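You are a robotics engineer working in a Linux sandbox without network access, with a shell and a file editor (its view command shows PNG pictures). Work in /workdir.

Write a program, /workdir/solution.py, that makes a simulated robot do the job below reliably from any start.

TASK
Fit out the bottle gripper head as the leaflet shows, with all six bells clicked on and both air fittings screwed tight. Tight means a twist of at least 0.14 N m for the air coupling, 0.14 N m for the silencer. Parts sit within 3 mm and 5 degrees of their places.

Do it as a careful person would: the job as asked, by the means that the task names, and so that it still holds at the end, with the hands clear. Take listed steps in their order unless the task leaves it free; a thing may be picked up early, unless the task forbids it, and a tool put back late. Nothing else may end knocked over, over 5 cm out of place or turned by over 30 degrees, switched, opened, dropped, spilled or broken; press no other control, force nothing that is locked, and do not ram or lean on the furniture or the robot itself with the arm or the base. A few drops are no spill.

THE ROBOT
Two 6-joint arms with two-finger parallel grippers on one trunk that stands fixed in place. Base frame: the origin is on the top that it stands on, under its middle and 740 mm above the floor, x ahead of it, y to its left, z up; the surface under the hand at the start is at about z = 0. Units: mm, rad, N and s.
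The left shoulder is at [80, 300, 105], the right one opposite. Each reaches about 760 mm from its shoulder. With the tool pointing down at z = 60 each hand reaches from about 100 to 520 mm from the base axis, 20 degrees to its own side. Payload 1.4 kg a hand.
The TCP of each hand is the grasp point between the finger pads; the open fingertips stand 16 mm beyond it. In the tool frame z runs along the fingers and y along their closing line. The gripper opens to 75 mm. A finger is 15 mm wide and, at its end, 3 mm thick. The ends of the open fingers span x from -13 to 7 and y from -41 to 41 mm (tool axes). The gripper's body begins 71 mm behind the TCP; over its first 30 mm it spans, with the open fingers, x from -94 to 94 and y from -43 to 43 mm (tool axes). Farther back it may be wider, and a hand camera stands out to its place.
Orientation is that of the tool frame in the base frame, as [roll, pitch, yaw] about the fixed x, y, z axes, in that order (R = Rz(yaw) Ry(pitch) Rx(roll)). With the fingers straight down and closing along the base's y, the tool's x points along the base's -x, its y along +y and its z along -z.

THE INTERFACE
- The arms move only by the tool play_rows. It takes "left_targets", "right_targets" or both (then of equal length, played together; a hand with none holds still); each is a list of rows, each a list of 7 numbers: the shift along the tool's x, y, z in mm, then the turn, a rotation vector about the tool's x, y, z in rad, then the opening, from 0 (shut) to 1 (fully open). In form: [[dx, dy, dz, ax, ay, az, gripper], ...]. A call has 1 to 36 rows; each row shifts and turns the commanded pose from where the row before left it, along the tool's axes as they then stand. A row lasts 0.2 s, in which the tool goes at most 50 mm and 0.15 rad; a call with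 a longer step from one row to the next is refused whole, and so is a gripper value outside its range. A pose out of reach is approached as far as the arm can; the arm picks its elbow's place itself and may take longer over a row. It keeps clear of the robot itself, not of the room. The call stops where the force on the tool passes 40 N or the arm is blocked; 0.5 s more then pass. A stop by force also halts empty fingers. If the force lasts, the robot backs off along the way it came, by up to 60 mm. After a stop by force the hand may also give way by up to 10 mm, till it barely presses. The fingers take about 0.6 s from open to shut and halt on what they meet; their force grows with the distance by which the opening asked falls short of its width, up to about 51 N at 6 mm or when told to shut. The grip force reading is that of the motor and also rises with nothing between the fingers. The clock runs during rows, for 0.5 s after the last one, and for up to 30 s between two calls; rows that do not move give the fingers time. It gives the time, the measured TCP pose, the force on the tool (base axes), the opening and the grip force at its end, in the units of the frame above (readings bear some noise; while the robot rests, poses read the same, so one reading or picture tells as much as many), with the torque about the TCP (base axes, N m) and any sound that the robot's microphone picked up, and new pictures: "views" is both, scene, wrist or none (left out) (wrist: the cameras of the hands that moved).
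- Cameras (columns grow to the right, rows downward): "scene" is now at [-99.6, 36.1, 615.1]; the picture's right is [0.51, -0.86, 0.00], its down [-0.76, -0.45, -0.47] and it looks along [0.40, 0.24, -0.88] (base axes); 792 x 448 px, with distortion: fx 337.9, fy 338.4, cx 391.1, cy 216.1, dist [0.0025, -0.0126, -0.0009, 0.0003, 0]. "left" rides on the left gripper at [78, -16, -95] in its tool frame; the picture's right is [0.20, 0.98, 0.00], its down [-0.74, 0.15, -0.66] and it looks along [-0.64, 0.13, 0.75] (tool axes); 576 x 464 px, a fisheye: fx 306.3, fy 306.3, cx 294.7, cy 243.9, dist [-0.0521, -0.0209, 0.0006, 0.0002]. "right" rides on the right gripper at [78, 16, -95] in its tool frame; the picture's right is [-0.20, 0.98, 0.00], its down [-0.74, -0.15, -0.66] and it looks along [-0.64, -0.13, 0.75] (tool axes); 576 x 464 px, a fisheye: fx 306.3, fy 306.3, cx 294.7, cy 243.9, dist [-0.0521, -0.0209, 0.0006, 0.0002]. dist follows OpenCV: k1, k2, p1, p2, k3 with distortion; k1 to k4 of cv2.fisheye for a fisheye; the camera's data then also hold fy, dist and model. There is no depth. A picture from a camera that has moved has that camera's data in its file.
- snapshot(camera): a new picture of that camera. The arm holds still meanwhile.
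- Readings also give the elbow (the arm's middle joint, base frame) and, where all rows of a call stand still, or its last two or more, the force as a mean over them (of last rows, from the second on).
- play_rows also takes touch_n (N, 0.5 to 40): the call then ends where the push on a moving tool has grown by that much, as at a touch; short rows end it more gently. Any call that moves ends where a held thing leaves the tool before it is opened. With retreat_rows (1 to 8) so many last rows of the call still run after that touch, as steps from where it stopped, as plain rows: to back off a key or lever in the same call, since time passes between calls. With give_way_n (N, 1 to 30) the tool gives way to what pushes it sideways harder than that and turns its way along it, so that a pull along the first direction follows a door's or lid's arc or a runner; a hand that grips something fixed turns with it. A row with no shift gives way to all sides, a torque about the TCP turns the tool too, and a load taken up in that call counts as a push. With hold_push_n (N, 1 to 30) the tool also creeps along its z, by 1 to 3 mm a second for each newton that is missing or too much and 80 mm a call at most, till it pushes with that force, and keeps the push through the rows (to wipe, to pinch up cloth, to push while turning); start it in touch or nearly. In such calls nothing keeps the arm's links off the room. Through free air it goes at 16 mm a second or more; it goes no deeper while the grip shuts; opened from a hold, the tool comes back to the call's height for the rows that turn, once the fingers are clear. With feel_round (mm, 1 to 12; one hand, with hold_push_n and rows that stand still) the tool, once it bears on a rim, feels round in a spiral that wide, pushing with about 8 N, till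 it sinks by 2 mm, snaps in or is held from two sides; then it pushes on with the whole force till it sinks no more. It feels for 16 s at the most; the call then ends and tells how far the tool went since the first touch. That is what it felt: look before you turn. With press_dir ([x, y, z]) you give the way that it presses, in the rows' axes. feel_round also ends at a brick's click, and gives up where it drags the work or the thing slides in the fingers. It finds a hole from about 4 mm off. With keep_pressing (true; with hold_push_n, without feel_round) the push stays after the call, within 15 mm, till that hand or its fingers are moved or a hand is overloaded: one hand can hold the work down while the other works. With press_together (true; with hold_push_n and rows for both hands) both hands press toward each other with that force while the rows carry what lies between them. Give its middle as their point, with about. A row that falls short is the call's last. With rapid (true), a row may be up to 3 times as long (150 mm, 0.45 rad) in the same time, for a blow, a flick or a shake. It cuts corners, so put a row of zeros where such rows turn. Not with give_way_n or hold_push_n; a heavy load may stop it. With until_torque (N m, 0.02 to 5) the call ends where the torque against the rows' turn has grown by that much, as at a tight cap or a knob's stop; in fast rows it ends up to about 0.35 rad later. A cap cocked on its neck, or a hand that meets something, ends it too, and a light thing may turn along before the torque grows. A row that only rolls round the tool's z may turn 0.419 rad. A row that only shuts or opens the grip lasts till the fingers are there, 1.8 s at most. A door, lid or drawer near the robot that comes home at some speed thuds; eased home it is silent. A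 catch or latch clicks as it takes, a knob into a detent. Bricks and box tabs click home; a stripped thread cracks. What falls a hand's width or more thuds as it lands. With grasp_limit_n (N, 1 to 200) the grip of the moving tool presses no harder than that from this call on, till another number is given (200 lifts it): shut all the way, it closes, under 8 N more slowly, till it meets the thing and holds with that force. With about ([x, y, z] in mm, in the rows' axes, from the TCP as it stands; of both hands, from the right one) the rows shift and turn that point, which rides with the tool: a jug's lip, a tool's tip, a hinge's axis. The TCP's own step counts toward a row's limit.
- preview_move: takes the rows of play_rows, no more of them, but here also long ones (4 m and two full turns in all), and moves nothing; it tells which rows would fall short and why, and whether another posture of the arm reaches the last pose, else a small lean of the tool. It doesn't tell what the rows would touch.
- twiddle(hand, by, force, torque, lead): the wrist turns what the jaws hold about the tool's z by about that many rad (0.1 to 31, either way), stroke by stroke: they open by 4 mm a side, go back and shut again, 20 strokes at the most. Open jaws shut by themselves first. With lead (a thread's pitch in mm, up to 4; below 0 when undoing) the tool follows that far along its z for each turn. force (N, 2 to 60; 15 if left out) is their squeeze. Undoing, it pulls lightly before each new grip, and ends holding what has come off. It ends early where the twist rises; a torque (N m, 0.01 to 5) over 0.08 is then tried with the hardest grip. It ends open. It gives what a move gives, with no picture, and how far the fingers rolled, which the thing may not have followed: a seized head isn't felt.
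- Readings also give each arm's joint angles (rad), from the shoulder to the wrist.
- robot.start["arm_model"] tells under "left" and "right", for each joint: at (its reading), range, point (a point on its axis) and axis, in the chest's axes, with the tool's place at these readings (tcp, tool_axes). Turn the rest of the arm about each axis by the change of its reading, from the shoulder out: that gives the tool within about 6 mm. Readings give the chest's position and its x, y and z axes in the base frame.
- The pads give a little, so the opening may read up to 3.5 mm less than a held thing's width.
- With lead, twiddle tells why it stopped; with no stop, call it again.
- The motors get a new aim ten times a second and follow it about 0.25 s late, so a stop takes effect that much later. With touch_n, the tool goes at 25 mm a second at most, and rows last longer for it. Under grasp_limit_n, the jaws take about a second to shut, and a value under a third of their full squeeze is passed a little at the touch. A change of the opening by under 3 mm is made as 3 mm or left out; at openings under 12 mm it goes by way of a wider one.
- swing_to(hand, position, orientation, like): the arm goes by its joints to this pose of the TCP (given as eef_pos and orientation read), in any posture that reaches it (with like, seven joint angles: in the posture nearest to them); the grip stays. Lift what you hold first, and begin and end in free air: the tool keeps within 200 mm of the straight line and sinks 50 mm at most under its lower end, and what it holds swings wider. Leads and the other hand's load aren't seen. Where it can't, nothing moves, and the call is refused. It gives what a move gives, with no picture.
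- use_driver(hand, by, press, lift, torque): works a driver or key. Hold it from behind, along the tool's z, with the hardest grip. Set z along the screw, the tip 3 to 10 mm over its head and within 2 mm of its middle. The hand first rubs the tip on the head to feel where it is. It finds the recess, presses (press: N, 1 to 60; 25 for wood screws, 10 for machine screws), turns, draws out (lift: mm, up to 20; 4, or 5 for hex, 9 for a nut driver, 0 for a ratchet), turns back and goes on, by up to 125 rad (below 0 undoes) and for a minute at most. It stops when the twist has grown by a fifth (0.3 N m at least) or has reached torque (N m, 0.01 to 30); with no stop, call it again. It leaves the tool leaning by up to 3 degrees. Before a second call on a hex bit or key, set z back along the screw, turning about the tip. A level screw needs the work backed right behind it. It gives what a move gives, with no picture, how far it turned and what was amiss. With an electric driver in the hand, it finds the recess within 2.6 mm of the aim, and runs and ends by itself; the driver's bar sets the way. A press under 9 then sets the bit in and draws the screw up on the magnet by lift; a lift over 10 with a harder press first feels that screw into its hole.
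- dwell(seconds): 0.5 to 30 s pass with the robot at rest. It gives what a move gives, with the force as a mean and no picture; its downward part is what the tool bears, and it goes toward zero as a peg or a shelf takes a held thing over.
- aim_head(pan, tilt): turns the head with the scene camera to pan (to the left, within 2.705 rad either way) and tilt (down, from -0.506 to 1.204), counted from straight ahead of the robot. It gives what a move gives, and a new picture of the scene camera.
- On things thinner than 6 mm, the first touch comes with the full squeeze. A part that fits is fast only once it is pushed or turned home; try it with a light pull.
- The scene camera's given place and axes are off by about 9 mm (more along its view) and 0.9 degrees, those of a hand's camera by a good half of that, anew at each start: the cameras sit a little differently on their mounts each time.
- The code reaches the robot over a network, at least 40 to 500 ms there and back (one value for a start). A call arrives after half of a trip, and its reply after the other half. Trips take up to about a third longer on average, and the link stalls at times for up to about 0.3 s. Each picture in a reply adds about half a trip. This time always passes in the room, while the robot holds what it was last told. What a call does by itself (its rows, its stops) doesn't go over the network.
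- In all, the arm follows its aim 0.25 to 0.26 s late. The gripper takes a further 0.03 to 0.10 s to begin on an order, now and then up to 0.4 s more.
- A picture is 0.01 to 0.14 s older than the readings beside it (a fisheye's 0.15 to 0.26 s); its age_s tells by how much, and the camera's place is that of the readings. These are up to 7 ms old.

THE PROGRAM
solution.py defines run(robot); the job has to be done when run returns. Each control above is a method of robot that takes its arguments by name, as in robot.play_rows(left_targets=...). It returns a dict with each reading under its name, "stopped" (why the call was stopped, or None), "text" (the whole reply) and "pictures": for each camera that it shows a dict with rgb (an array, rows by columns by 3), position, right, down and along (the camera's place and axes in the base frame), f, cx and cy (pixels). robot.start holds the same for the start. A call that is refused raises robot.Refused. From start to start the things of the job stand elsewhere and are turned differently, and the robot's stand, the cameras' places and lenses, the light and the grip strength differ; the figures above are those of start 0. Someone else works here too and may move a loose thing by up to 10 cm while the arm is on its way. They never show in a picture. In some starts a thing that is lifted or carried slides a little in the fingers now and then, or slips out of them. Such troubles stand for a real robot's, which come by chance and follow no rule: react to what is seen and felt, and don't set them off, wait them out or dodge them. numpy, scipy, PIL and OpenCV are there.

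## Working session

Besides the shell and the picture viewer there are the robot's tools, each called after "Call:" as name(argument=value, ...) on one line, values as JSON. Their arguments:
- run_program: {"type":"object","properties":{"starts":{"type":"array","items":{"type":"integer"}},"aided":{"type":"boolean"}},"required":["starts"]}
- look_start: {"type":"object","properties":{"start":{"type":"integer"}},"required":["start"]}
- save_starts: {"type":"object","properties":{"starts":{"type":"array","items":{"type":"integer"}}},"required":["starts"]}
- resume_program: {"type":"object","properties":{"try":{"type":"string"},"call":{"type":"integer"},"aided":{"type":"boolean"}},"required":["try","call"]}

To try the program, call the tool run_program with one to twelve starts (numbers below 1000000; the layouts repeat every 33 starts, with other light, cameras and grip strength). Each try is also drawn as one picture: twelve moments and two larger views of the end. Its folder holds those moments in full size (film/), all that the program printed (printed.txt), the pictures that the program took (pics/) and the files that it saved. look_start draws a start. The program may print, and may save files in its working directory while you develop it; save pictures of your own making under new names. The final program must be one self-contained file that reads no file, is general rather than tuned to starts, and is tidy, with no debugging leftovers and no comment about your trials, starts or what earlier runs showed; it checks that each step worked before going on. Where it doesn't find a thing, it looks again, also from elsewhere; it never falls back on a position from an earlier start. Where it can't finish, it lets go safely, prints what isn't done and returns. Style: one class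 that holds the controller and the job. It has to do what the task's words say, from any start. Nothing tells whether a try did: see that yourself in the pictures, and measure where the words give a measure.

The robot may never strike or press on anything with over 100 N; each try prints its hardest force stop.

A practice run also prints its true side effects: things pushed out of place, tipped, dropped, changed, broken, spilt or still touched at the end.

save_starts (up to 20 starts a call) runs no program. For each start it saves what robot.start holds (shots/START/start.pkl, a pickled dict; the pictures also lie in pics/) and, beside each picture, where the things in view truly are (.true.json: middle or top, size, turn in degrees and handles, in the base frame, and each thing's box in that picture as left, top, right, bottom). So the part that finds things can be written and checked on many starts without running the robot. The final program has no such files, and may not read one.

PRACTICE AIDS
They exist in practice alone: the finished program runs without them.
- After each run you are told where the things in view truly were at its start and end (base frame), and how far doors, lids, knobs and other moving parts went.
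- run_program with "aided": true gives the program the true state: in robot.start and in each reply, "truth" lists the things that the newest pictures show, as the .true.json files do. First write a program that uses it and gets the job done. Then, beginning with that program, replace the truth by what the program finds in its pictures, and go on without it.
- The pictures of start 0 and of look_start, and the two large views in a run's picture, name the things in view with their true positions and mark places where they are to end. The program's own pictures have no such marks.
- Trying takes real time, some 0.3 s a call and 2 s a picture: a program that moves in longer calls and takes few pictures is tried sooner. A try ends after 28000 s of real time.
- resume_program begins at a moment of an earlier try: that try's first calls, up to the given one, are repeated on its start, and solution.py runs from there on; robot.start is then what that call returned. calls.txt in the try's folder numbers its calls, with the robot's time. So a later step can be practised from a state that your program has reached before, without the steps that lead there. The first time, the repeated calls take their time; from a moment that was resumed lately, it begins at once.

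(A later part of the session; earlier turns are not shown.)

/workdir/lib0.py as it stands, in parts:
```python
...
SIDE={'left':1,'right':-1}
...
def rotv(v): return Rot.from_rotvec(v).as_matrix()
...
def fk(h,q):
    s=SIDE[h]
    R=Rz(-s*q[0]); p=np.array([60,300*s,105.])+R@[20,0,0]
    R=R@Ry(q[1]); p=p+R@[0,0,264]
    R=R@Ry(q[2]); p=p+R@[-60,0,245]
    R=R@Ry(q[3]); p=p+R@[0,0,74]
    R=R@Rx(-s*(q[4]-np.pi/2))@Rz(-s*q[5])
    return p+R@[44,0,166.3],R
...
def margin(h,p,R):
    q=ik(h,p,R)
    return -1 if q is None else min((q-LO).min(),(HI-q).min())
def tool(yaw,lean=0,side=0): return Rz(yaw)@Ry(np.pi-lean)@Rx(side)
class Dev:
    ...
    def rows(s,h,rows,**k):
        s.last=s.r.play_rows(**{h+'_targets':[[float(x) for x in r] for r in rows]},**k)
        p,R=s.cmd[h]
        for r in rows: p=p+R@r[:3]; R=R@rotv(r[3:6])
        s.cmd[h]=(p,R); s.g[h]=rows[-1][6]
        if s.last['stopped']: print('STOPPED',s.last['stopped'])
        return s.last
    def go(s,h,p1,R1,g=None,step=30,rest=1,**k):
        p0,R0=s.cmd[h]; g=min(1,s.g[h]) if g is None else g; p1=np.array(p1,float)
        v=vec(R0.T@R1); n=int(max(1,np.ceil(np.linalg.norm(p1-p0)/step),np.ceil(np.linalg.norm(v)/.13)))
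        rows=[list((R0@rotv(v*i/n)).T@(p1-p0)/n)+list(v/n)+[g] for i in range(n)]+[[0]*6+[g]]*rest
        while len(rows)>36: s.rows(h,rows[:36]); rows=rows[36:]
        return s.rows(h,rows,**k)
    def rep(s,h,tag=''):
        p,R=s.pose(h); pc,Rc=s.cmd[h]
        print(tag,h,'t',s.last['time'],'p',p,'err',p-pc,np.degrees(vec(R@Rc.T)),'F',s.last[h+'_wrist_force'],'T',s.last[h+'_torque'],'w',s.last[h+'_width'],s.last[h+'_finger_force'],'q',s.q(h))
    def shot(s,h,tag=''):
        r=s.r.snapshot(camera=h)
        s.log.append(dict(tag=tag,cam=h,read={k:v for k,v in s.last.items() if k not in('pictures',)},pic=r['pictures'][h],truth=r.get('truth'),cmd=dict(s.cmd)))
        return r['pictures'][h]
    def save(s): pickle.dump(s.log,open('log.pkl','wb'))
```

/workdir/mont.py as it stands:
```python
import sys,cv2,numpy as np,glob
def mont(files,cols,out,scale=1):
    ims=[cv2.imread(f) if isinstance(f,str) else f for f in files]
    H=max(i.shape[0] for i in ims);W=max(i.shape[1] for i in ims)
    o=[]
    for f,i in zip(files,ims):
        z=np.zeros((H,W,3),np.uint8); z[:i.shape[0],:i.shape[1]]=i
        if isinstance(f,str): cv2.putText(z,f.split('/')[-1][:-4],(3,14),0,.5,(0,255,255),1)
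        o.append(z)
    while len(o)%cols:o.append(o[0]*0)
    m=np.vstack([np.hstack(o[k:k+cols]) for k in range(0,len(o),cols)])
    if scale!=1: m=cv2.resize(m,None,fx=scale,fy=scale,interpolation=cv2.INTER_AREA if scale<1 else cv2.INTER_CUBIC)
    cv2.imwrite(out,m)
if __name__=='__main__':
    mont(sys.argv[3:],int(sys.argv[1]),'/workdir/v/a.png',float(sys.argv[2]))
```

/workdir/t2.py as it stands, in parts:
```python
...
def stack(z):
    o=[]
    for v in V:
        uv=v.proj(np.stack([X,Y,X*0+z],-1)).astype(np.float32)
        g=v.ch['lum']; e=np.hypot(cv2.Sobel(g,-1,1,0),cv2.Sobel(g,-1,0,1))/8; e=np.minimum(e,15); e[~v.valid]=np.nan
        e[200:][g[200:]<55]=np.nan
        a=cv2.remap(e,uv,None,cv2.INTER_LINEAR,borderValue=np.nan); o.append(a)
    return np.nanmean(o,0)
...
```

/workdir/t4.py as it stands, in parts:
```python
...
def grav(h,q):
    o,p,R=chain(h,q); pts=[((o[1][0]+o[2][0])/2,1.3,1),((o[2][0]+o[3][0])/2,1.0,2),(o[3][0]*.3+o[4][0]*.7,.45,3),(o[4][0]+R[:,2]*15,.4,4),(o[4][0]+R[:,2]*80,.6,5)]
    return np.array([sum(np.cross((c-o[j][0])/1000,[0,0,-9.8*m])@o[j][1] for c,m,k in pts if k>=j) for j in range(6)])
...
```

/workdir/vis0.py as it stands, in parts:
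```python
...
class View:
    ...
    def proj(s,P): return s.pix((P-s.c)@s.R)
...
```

```bash
cd /workdir; cat > e3.py <<'E'
def run(robot):
    d=Dev(robot)
    def at(h,p,yaw,lean,side=0,g=None):
        R=tool(yaw,lean,side)
        print(h,p,margin(h,np.array(p,float),R))
        d.go(h,p,R,g=g,rest=2); d.rep(h)
    at('left',[330,200,150],-.3,.1); at('right',[330,-200,200],.3,.5)
    at('left',[300,100,140],0,0)
    at('right',[300,-100,220],1.3,.7)
    d.shot('right','side'); d.shot('scene','side')
    at('left',[300,100,140],0,0,g=.3); d.shot('right','side')
    at('left',[280,100,140],-1.57,0,g=1); d.shot('right','back'); d.shot('scene')
    at('left',[280,100,140],-1.57,0,g=.3); d.shot('right','back')
    at('left',[280,100,140],0,0,g=1); at('left',[280,100,140],1.2,0,g=1); d.shot('right','front'); d.shot('scene')
    at('left',[280,200,160],0,0.2,g=1); at('right',[330,-200,200],.3,.5)
    for h in SIDE:
        at(h,[300,330*SIDE[h],120],.2*SIDE[h],0,g=1)
        for g in (1,.85,.7,.5,.35,.17,0):
            d.rows(h,[[0]*6+[g]]*4); d.shot(h,'finger')
    d.save()
E
cat lib0.py e3.py > solution.py
```

```text
(no output)
```

Call:
run_program(starts=[5])

```text
start 5: the program ran to its end; ended at 63 s after 49 calls; force stops 0; side effects: none; picture: runs/006_start5/film.png
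truly, at the start (base frame, mm): centring pin middle [217.0, -167.0, 18.0], turned -124.0 degrees; rubber sleeve middle [171.0, 92.0, 17.0], turned -107.0 degrees; centring pin middle [457.0, -11.0, 18.0], turned 122.0 degrees; rubber sleeve middle [330.0, -441.0, 17.0], turned 121.0 degrees; centring pin middle [342.0, -328.0, 18.0], turned -24.0 degrees; rubber sleeve middle [654.0, -252.0, 17.0], turned -176.0 degrees; centring pin middle [354.0, -222.0, 18.0], turned -21.0 degrees; rubber sleeve middle [248.0, -249.0, 17.0], turned 153.0 degrees; centring pin middle [445.0, -307.0, 18.0], turned -124.0 degrees; rubber sleeve middle [478.0, -163.0, 17.0], turned -95.0 degrees; centring pin middle [364.0, -128.0, 18.0], turned -150.0 degrees; rubber sleeve middle [468.0, -389.0, 17.0], turned 96.0 degrees; guide bell middle [463.0, 381.0, 25.0], turned -48.0 degrees; guide bell middle [95.0, 112.0, 25.0], turned 81.0 degrees; guide bell middle [274.0, 424.0, 25.0], turned -103.0 degrees; guide bell middle [424.0, 118.0, 25.0], turned 129.0 degrees
truly, at the end (base frame, mm): centring pin middle [217.0, -167.0, 18.0], turned -124.0 degrees; rubber sleeve middle [171.0, 92.0, 17.0], turned -107.0 degrees; centring pin middle [457.0, -11.0, 18.0], turned 122.0 degrees; rubber sleeve middle [330.0, -441.0, 17.0], turned 121.0 degrees; centring pin middle [342.0, -328.0, 18.0], turned -24.0 degrees; rubber sleeve middle [654.0, -252.0, 17.0], turned -176.0 degrees; centring pin middle [354.0, -222.0, 18.0], turned -21.0 degrees; rubber sleeve middle [248.0, -249.0, 17.0], turned 153.0 degrees; centring pin middle [445.0, -307.0, 18.0], turned -124.0 degrees; rubber sleeve middle [478.0, -163.0, 17.0], turned -95.0 degrees; centring pin middle [364.0, -128.0, 18.0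], turned -150.0 degrees; rubber sleeve middle [468.0, -389.0, 17.0], turned 96.0 degrees; guide bell middle [463.0, 381.0, 25.0], turned -48.0 degrees; guide bell middle [95.0, 112.0, 25.0], turned 81.0 degrees; guide bell middle [274.0, 424.0, 25.0], turned -103.0 degrees; guide bell middle [424.0, 118.0, 25.0], turned 129.0 degrees
.05]
right [330, -200, 200] 0.4312885002895914
 right t 4.2 p [ 330.1 -199.5  197.8] err [ 0.1  0.5 -2.2] [0.1  0.27 0.3 ] F [1.0, -0.1, 1.6] T [0.04, 0.0, -0.01] w 75.0 0.1 q [ 0.36 -0.19  1.74  1.1   1.59  0.05]
left [300, 100, 140] 0.11600431212995632
 left t 6.1 p [303.  100.9 140.5] err [3.  0.9 0.5] [-0.09 -0.29 -0.44] F [-1.1, 1.6, -0.7] T [0.02, -0.01, -0.01] w 75.0 0.1 q [0.61 0.3  1.42 1.42 1.57 0.6 ]
right [300, -100, 220] 0.45338731665890375
 right t 8.8 p [300.9 -99.7 220.7] err [0.9 0.3 0.7] [-0.21 -0.11 -0.61] F [-0.9, 0.2, -0.9] T [-0.01, 0.01, -0.01] w 75.0 0.0 q [ 0.53 -0.17  1.68  1.08  1.12 -0.63]
left [300, 100, 140] 0.11600431212995632
 left t 11.1 p [302.8 100.4 140.5] err [2.8 0.4 0.5] [-0.03 -0.11 -0.26] F [-1.4, 0.4, 1.1] T [-0.03, -0.01, -0.01] w 22.8 0.1 q [0.61 0.3  1.42 1.42 1.57 0.6 ]
left [280, 100, 140] 0.13589690442073787
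 left t 15.1 p [279.7 100.  140.4] err [-0.3  0.   0.4] [0.11 0.44 0.25] F [1.0, -1.1, 0.1] T [-0.01, 0.01, -0.02] w 75.0 0.1 q [ 0.84  0.22  1.52  1.41  1.57 -0.73]
left [280, 100, 140] 0.13589690442073787
 left t 17.4 p [279.9  99.8 140.5] err [-0.1 -0.2  0.5] [-0.    0.26  0.25] F [0.9, -0.8, 0.9] T [-0.01, -0.03, -0.01] w 22.8 0.0 q [ 0.84  0.22  1.52  1.41  1.57 -0.73]
left [280, 100, 140] 0.13347977818366963
 left t 21.3 p [280.4 100.1 139.9] err [ 0.4  0.1 -0.1] [ 0.27  0.4  -0.61] F [1.7, -0.2, -0.3] T [0.03, 0.01, 0.02] w 75.0 0.0 q [0.65 0.24 1.5  1.41 1.57 0.64]
left [280, 100, 140] 0.15937859701675272
 left t 24.4 p [279.6  99.9 139.8] err [-0.4 -0.1 -0.2] [ 0.12  0.3  -0.48] F [0.4, -1.1, -0.1] T [0.02, -0.01, 0.0] w 75.0 0.0 q [0.59 0.05 1.71 1.38 1.57 1.78]
left [280, 200, 160] 0.24021288180426348
 left t 28.1 p [277.3 199.9 160.5] err [-2.7 -0.1  0.5] [-0.09  0.17  0.36] F [0.9, -1.3, 1.3] T [-0.01, 0.01, 0.04] w 75.0 0.0 q [ 0.41 -0.13  1.79  1.3   1.65  0.41]
right [330, -200, 200] 0.4312885002895914
 right t 30.9 p [ 331.2 -199.3  199.1] err [ 1.2  0.7 -0.9] [ 0.13 -0.32  0.34] F [-1.3, 0.9, -1.1] T [0.0, 0.01, -0.01] w 75.0 0.0 q [ 0.36 -0.2   1.74  1.09  1.6   0.05]
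left [300, 330, 120] 0.2384698198900732
 left t 33.0 p [298.2 330.6 120.1] err [-1.8  0.6  0.1] [ 0.34 -0.05  0.21] F [-1.4, -0.9, -0.8] T [-0.01, -0.01, 0.02] w 75.0 0.0 q [-0.14  0.04  1.8   1.3   1.58  0.07]
right [300, -330, 120] 0.2384698198900732
 right t 49.1 p [ 302.  -330.   119.6] err [ 2.   0.  -0.4] [ 0.17 -0.21 -0.03] F [-2.0, -0.3, 0.2] T [-0.02, 0.01, 0.01] w 75.0 0.0 q [-0.14  0.06  1.79  1.29  1.57  0.07]
```

```bash
cd /workdir; cat > t5.py <<'E'
from t4 import *
from mont import mont
X={'left':np.r_[np.radians([0.26,0.69,-0.66,-0.26,1.37,-0.98]),0.73,3.32,4.92,np.radians([-0.12,0.1,-0.06]),np.radians([0,0.04,0.1,0.24,0.88,0]),-1.66,-2.65,-2.31,np.radians([-0.12,-1.32,-0.01])],
'right':np.r_[np.radians([0.68,0.31,-0.79,0.81,2.67,-3.48]),1.82,3.4,-6.13,np.radians([-0.54,0.44,-0.23]),np.radians([0,0.03,0.19,0.12,0.46,0]),3.49,4.86,-3.38,np.radians([0.21,-1.09,0.03])]}
def true(h,l):
    x=X[h]; q=np.delete(l['read'][h+'_joint angles'],2); p,R=fk(h,q+x[:6]+x[12:18]*grav(h,q)); B=rotv(x[21:24]); b=np.array([60,300*SIDE[h],105])
    return B@(p-b)+b+x[18:21],B@R
L=pickle.load(open('runs/006_start5/log.pkl','rb'))
o=[]
for i,l in enumerate(L[:8]):
    if l['cam']!='right' or i==5: continue
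    v=View(l['pic']); p0,R0=np.array(l['read']['right_eef_pos']),Rot.from_euler('xyz',l['read']['right_orientation']).as_matrix()
    p,R=true('right',l); v.c=p+R@(R0.T@(v.c-p0)+X['right'][6:9]); v.R=R@rotv(X['right'][9:12])@R0.T@v.R
    p,R=true('left',l); A,Z=np.meshgrid(np.arange(-130,130,.5),np.arange(-300,40,.5))
    P=np.stack([A,0*A,Z] if l['tag']=='side' else [0*A-(60 if l['tag']=='back' else 0),A,Z],-1)@R.T+p
    im=cv2.remap((np.clip(v.im/255,0,1)**.6*255).astype(np.uint8)[:,:,::-1],v.proj(P).astype(np.float32),None,cv2.INTER_CUBIC)
    for a in range(-120,130,20):
        for z in range(-280,40,20): cv2.circle(im,((a+130)*2,(z+300)*2),2 if a and z else 3,(0,0,255) if a%100 and z%100 else (0,255,0),-1)
    o.append(im); print(l['tag'],R.T@(v.c-p))
mont(o,4,'v/a.png',.9)
E
python3 t5.py
```

```text
side [  38.51 -315.93 -115.85]
side [  38.8  -314.86 -115.56]
back [-311.98  -19.33 -114.06]
front [ 297.08 -100.49 -115.98]
```

View /workdir/v/a.png

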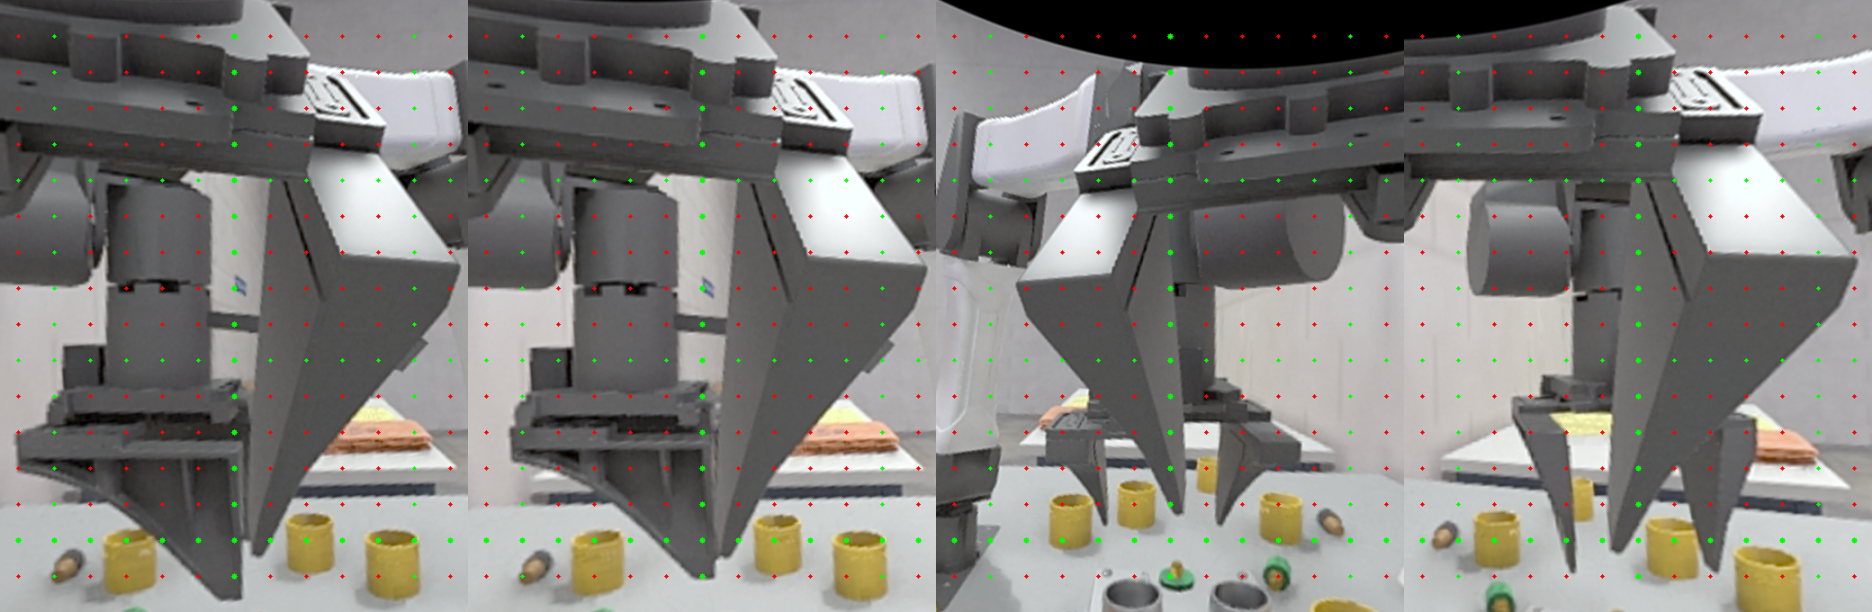

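```bash
cd /workdir; python3 - <<'E'
from vis1 import *
from mont import mont
L=pickle.load(open('runs/006_start5/log.pkl','rb'))
F=[l for l in L if l['tag']=='finger' and l['cam']=='right']
print([l['read']['right_width'] for l in F])
o=[]
for l in (F[0],F[3]):
    im=(np.clip(l['pic']['rgb']/255.,0,1)**.5*255).astype(np.uint8)[170:464,100:520,::-1]
    im=cv2.resize(im,None,fx=3,fy=3,interpolation=cv2.INTER_CUBIC)
    for u in range(100,520,20):
        for v in range(180,464,20): cv2.circle(im,((u-100)*3+1,(v-170)*3+1),2,(0,0,255) if u%100 and v%100 else (0,255,0),-1)
    o.append(im)
mont(o,1,'v/a.png',1)
E
```

```text
[75.0, 64.0, 53.0, 38.0, 26.0, 13.0, 0.0]
```

View /workdir/v/a.png

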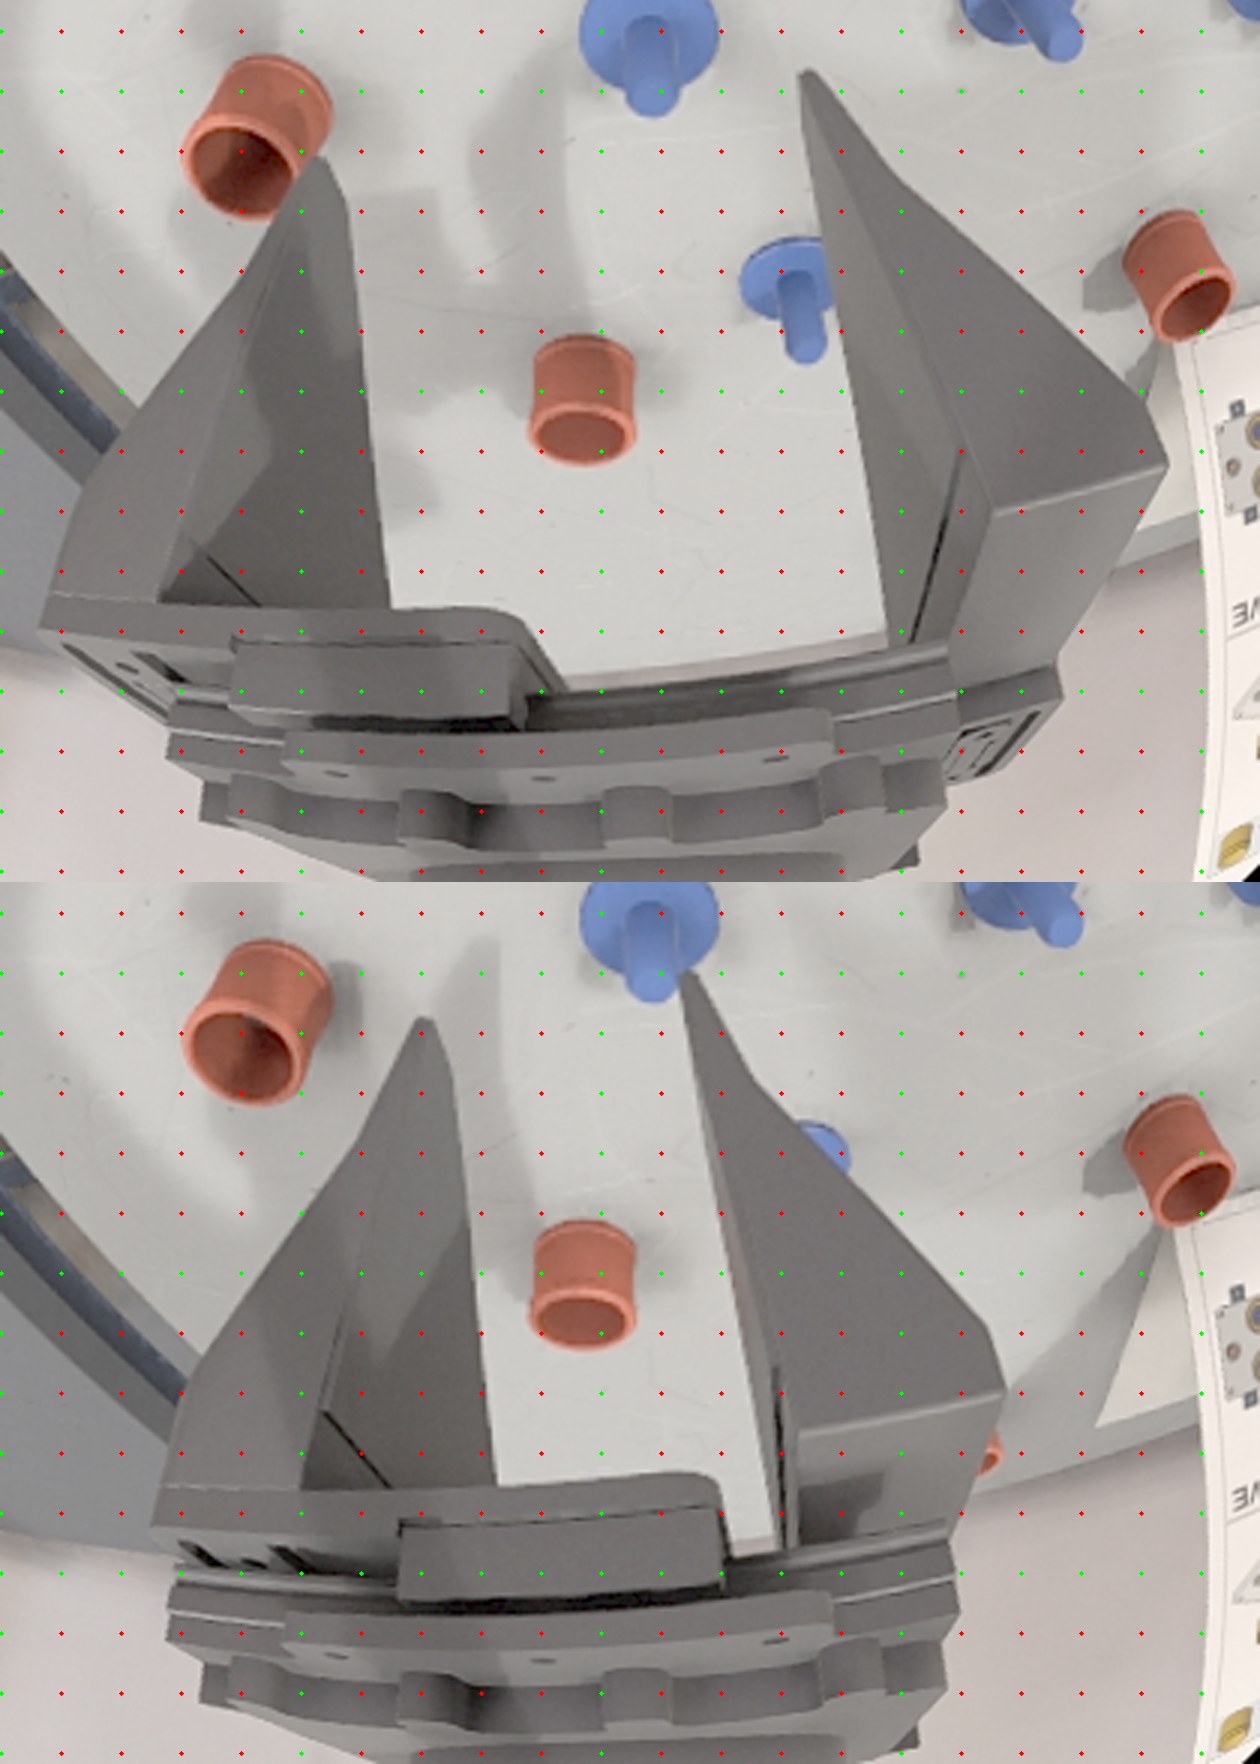

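```bash
cd /workdir; cat > t6.py <<'E'
from vis1 import *
from scipy.optimize import least_squares
L=pickle.load(open('runs/006_start5/log.pkl','rb'))
F=[l for l in L if l['tag']=='finger' and l['cam']=='right']
l=F[0]; v=View(l['pic']); p0,R0=np.array(l['read']['right_eef_pos']),Rot.from_euler('xyz',l['read']['right_orientation']).as_matrix()
print('nominal',R0.T@(v.c-p0),(R0.T@v.R).T.round(4).tolist())
v.c=R0.T@(v.c-p0)+[1.82,3.4,-6.13]; v.R=rotv(np.radians([-0.54,0.44,-0.23]))@R0.T@v.R
for nm,s,a,b in [('tipi',1,(800,75),(680,975)),('tipo',1,(812,68),(693,970)),('knee',1,(893,175),(757,1085)),('oa',1,(1143,397),(988,1328)),('ob',1,(1168,463),(1005,1388)),('ib',1,(995,513),(800,1433)),
  ('tipo',-1,(313,155),(420,1018)),('tipi',-1,(326,158),(433,1020)),('back',-1,(347,203),(452,1072)),('knee',-1,(240,285),(358,1140)),('oa',-1,(85,490),(195,1370)),('ob',-1,(50,592),(163,1487)),('ib',-1,(160,600),(300,1490))]:
    A=(np.array(a)-1)/3+[100,170]; B=(np.array(b)-[1,883])/3+[100,170]
    o=least_squares(lambda x:np.r_[v.proj(x*[1,s,1]+[0,s*37.5,0])-A,v.proj(x*[1,s,1]+[0,s*19,0])-B],[0,0,0.])
    print(nm,s,o.x,o.fun)
import glob
for h in SIDE:
  o=[]
  for i in range(33):
    s=pickle.load(open(f'shots/{i}/start.pkl','rb')); v=View(s['pictures'][h]); p0,R0=np.array(s[h+'_eef_pos']),Rot.from_euler('xyz',s[h+'_orientation']).as_matrix()
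    o.append(np.r_[R0.T@(v.c-p0),(R0.T@v.R).T.ravel(),v.f,v.o,v.k])
  print(h,np.mean(o,0).round(4).tolist(),np.std(o,0))
E
python3 t6.py
```

```text
nominal [ 78.39  15.88 -94.78] [[-0.204, 0.979, 0.0018], [-0.7379, -0.1525, -0.6575], [-0.6434, -0.1354, 0.7535]]
tipi 1 [ 4.68  0.13 15.39] [-0.02 -0.12  0.02  0.12]
tipo 1 [ 4.99  2.2  16.04] [ 0.04  0.26 -0.04 -0.26]
knee 1 [  3.53   7.69 -10.51] [ 0.17  1.04 -0.16 -1.02]
oa 1 [  5.61  25.03 -54.08] [ 0.46  1.65 -0.35 -1.58]
ob 1 [  5.54  24.85 -61.78] [-0.12 -0.37  0.08  0.35]
ib 1 [  6.43   4.92 -62.55] [-0.04 -0.19  0.03  0.18]
tipo -1 [ 6.    2.34 14.58] [ 0.07  0.36 -0.07 -0.35]
tipi -1 [ 4.7   0.65 15.14] [ 0.03  0.14 -0.03 -0.14]
back -1 [-5.18  0.5  14.79] [ 0.16  0.91 -0.15 -0.89]
knee -1 [  7.49   6.29 -15.  ] [-0.22 -1.41  0.21  1.33]
oa -1 [  4.    24.14 -47.22] [ 0.   -0.11  0.    0.1 ]
ob -1 [  4.86  23.78 -63.69] [-0.05  0.45  0.03 -0.41]
ib -1 [  3.66   6.8  -62.82] [-0.03  0.48  0.   -0.44]
left [77.8435, -16.091, -96.0648, 0.2027, 0.9792, -0.0002, -0.7386, 0.1527, -0.6567, -0.643, 0.1332, 0.7542, 306.3, 306.3, 294.7, 243.9, -0.0521, -0.0209, 0.0006, 0.0002] [0.6  0.5  0.25 0.   0.   0.   0.   0.   0.   0.   0.   0.   0.   0.   0.   0.   0.   0.   0.   0.  ]
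right [77.8211, 16.104, -94.7326, -0.2029, 0.9792, 0.0001, -0.7384, -0.1529, -0.6567, -0.6431, -0.1333, 0.7541, 306.3, 306.3, 294.7, 243.9, -0.0521, -0.0209, 0.0006, 0.0002] [0.42 0.39 0.49 0.   0.   0.   0.   0.   0.   0.   0.   0.   0.   0.   0.   0.   0.   0.   0.   0.  ]
```

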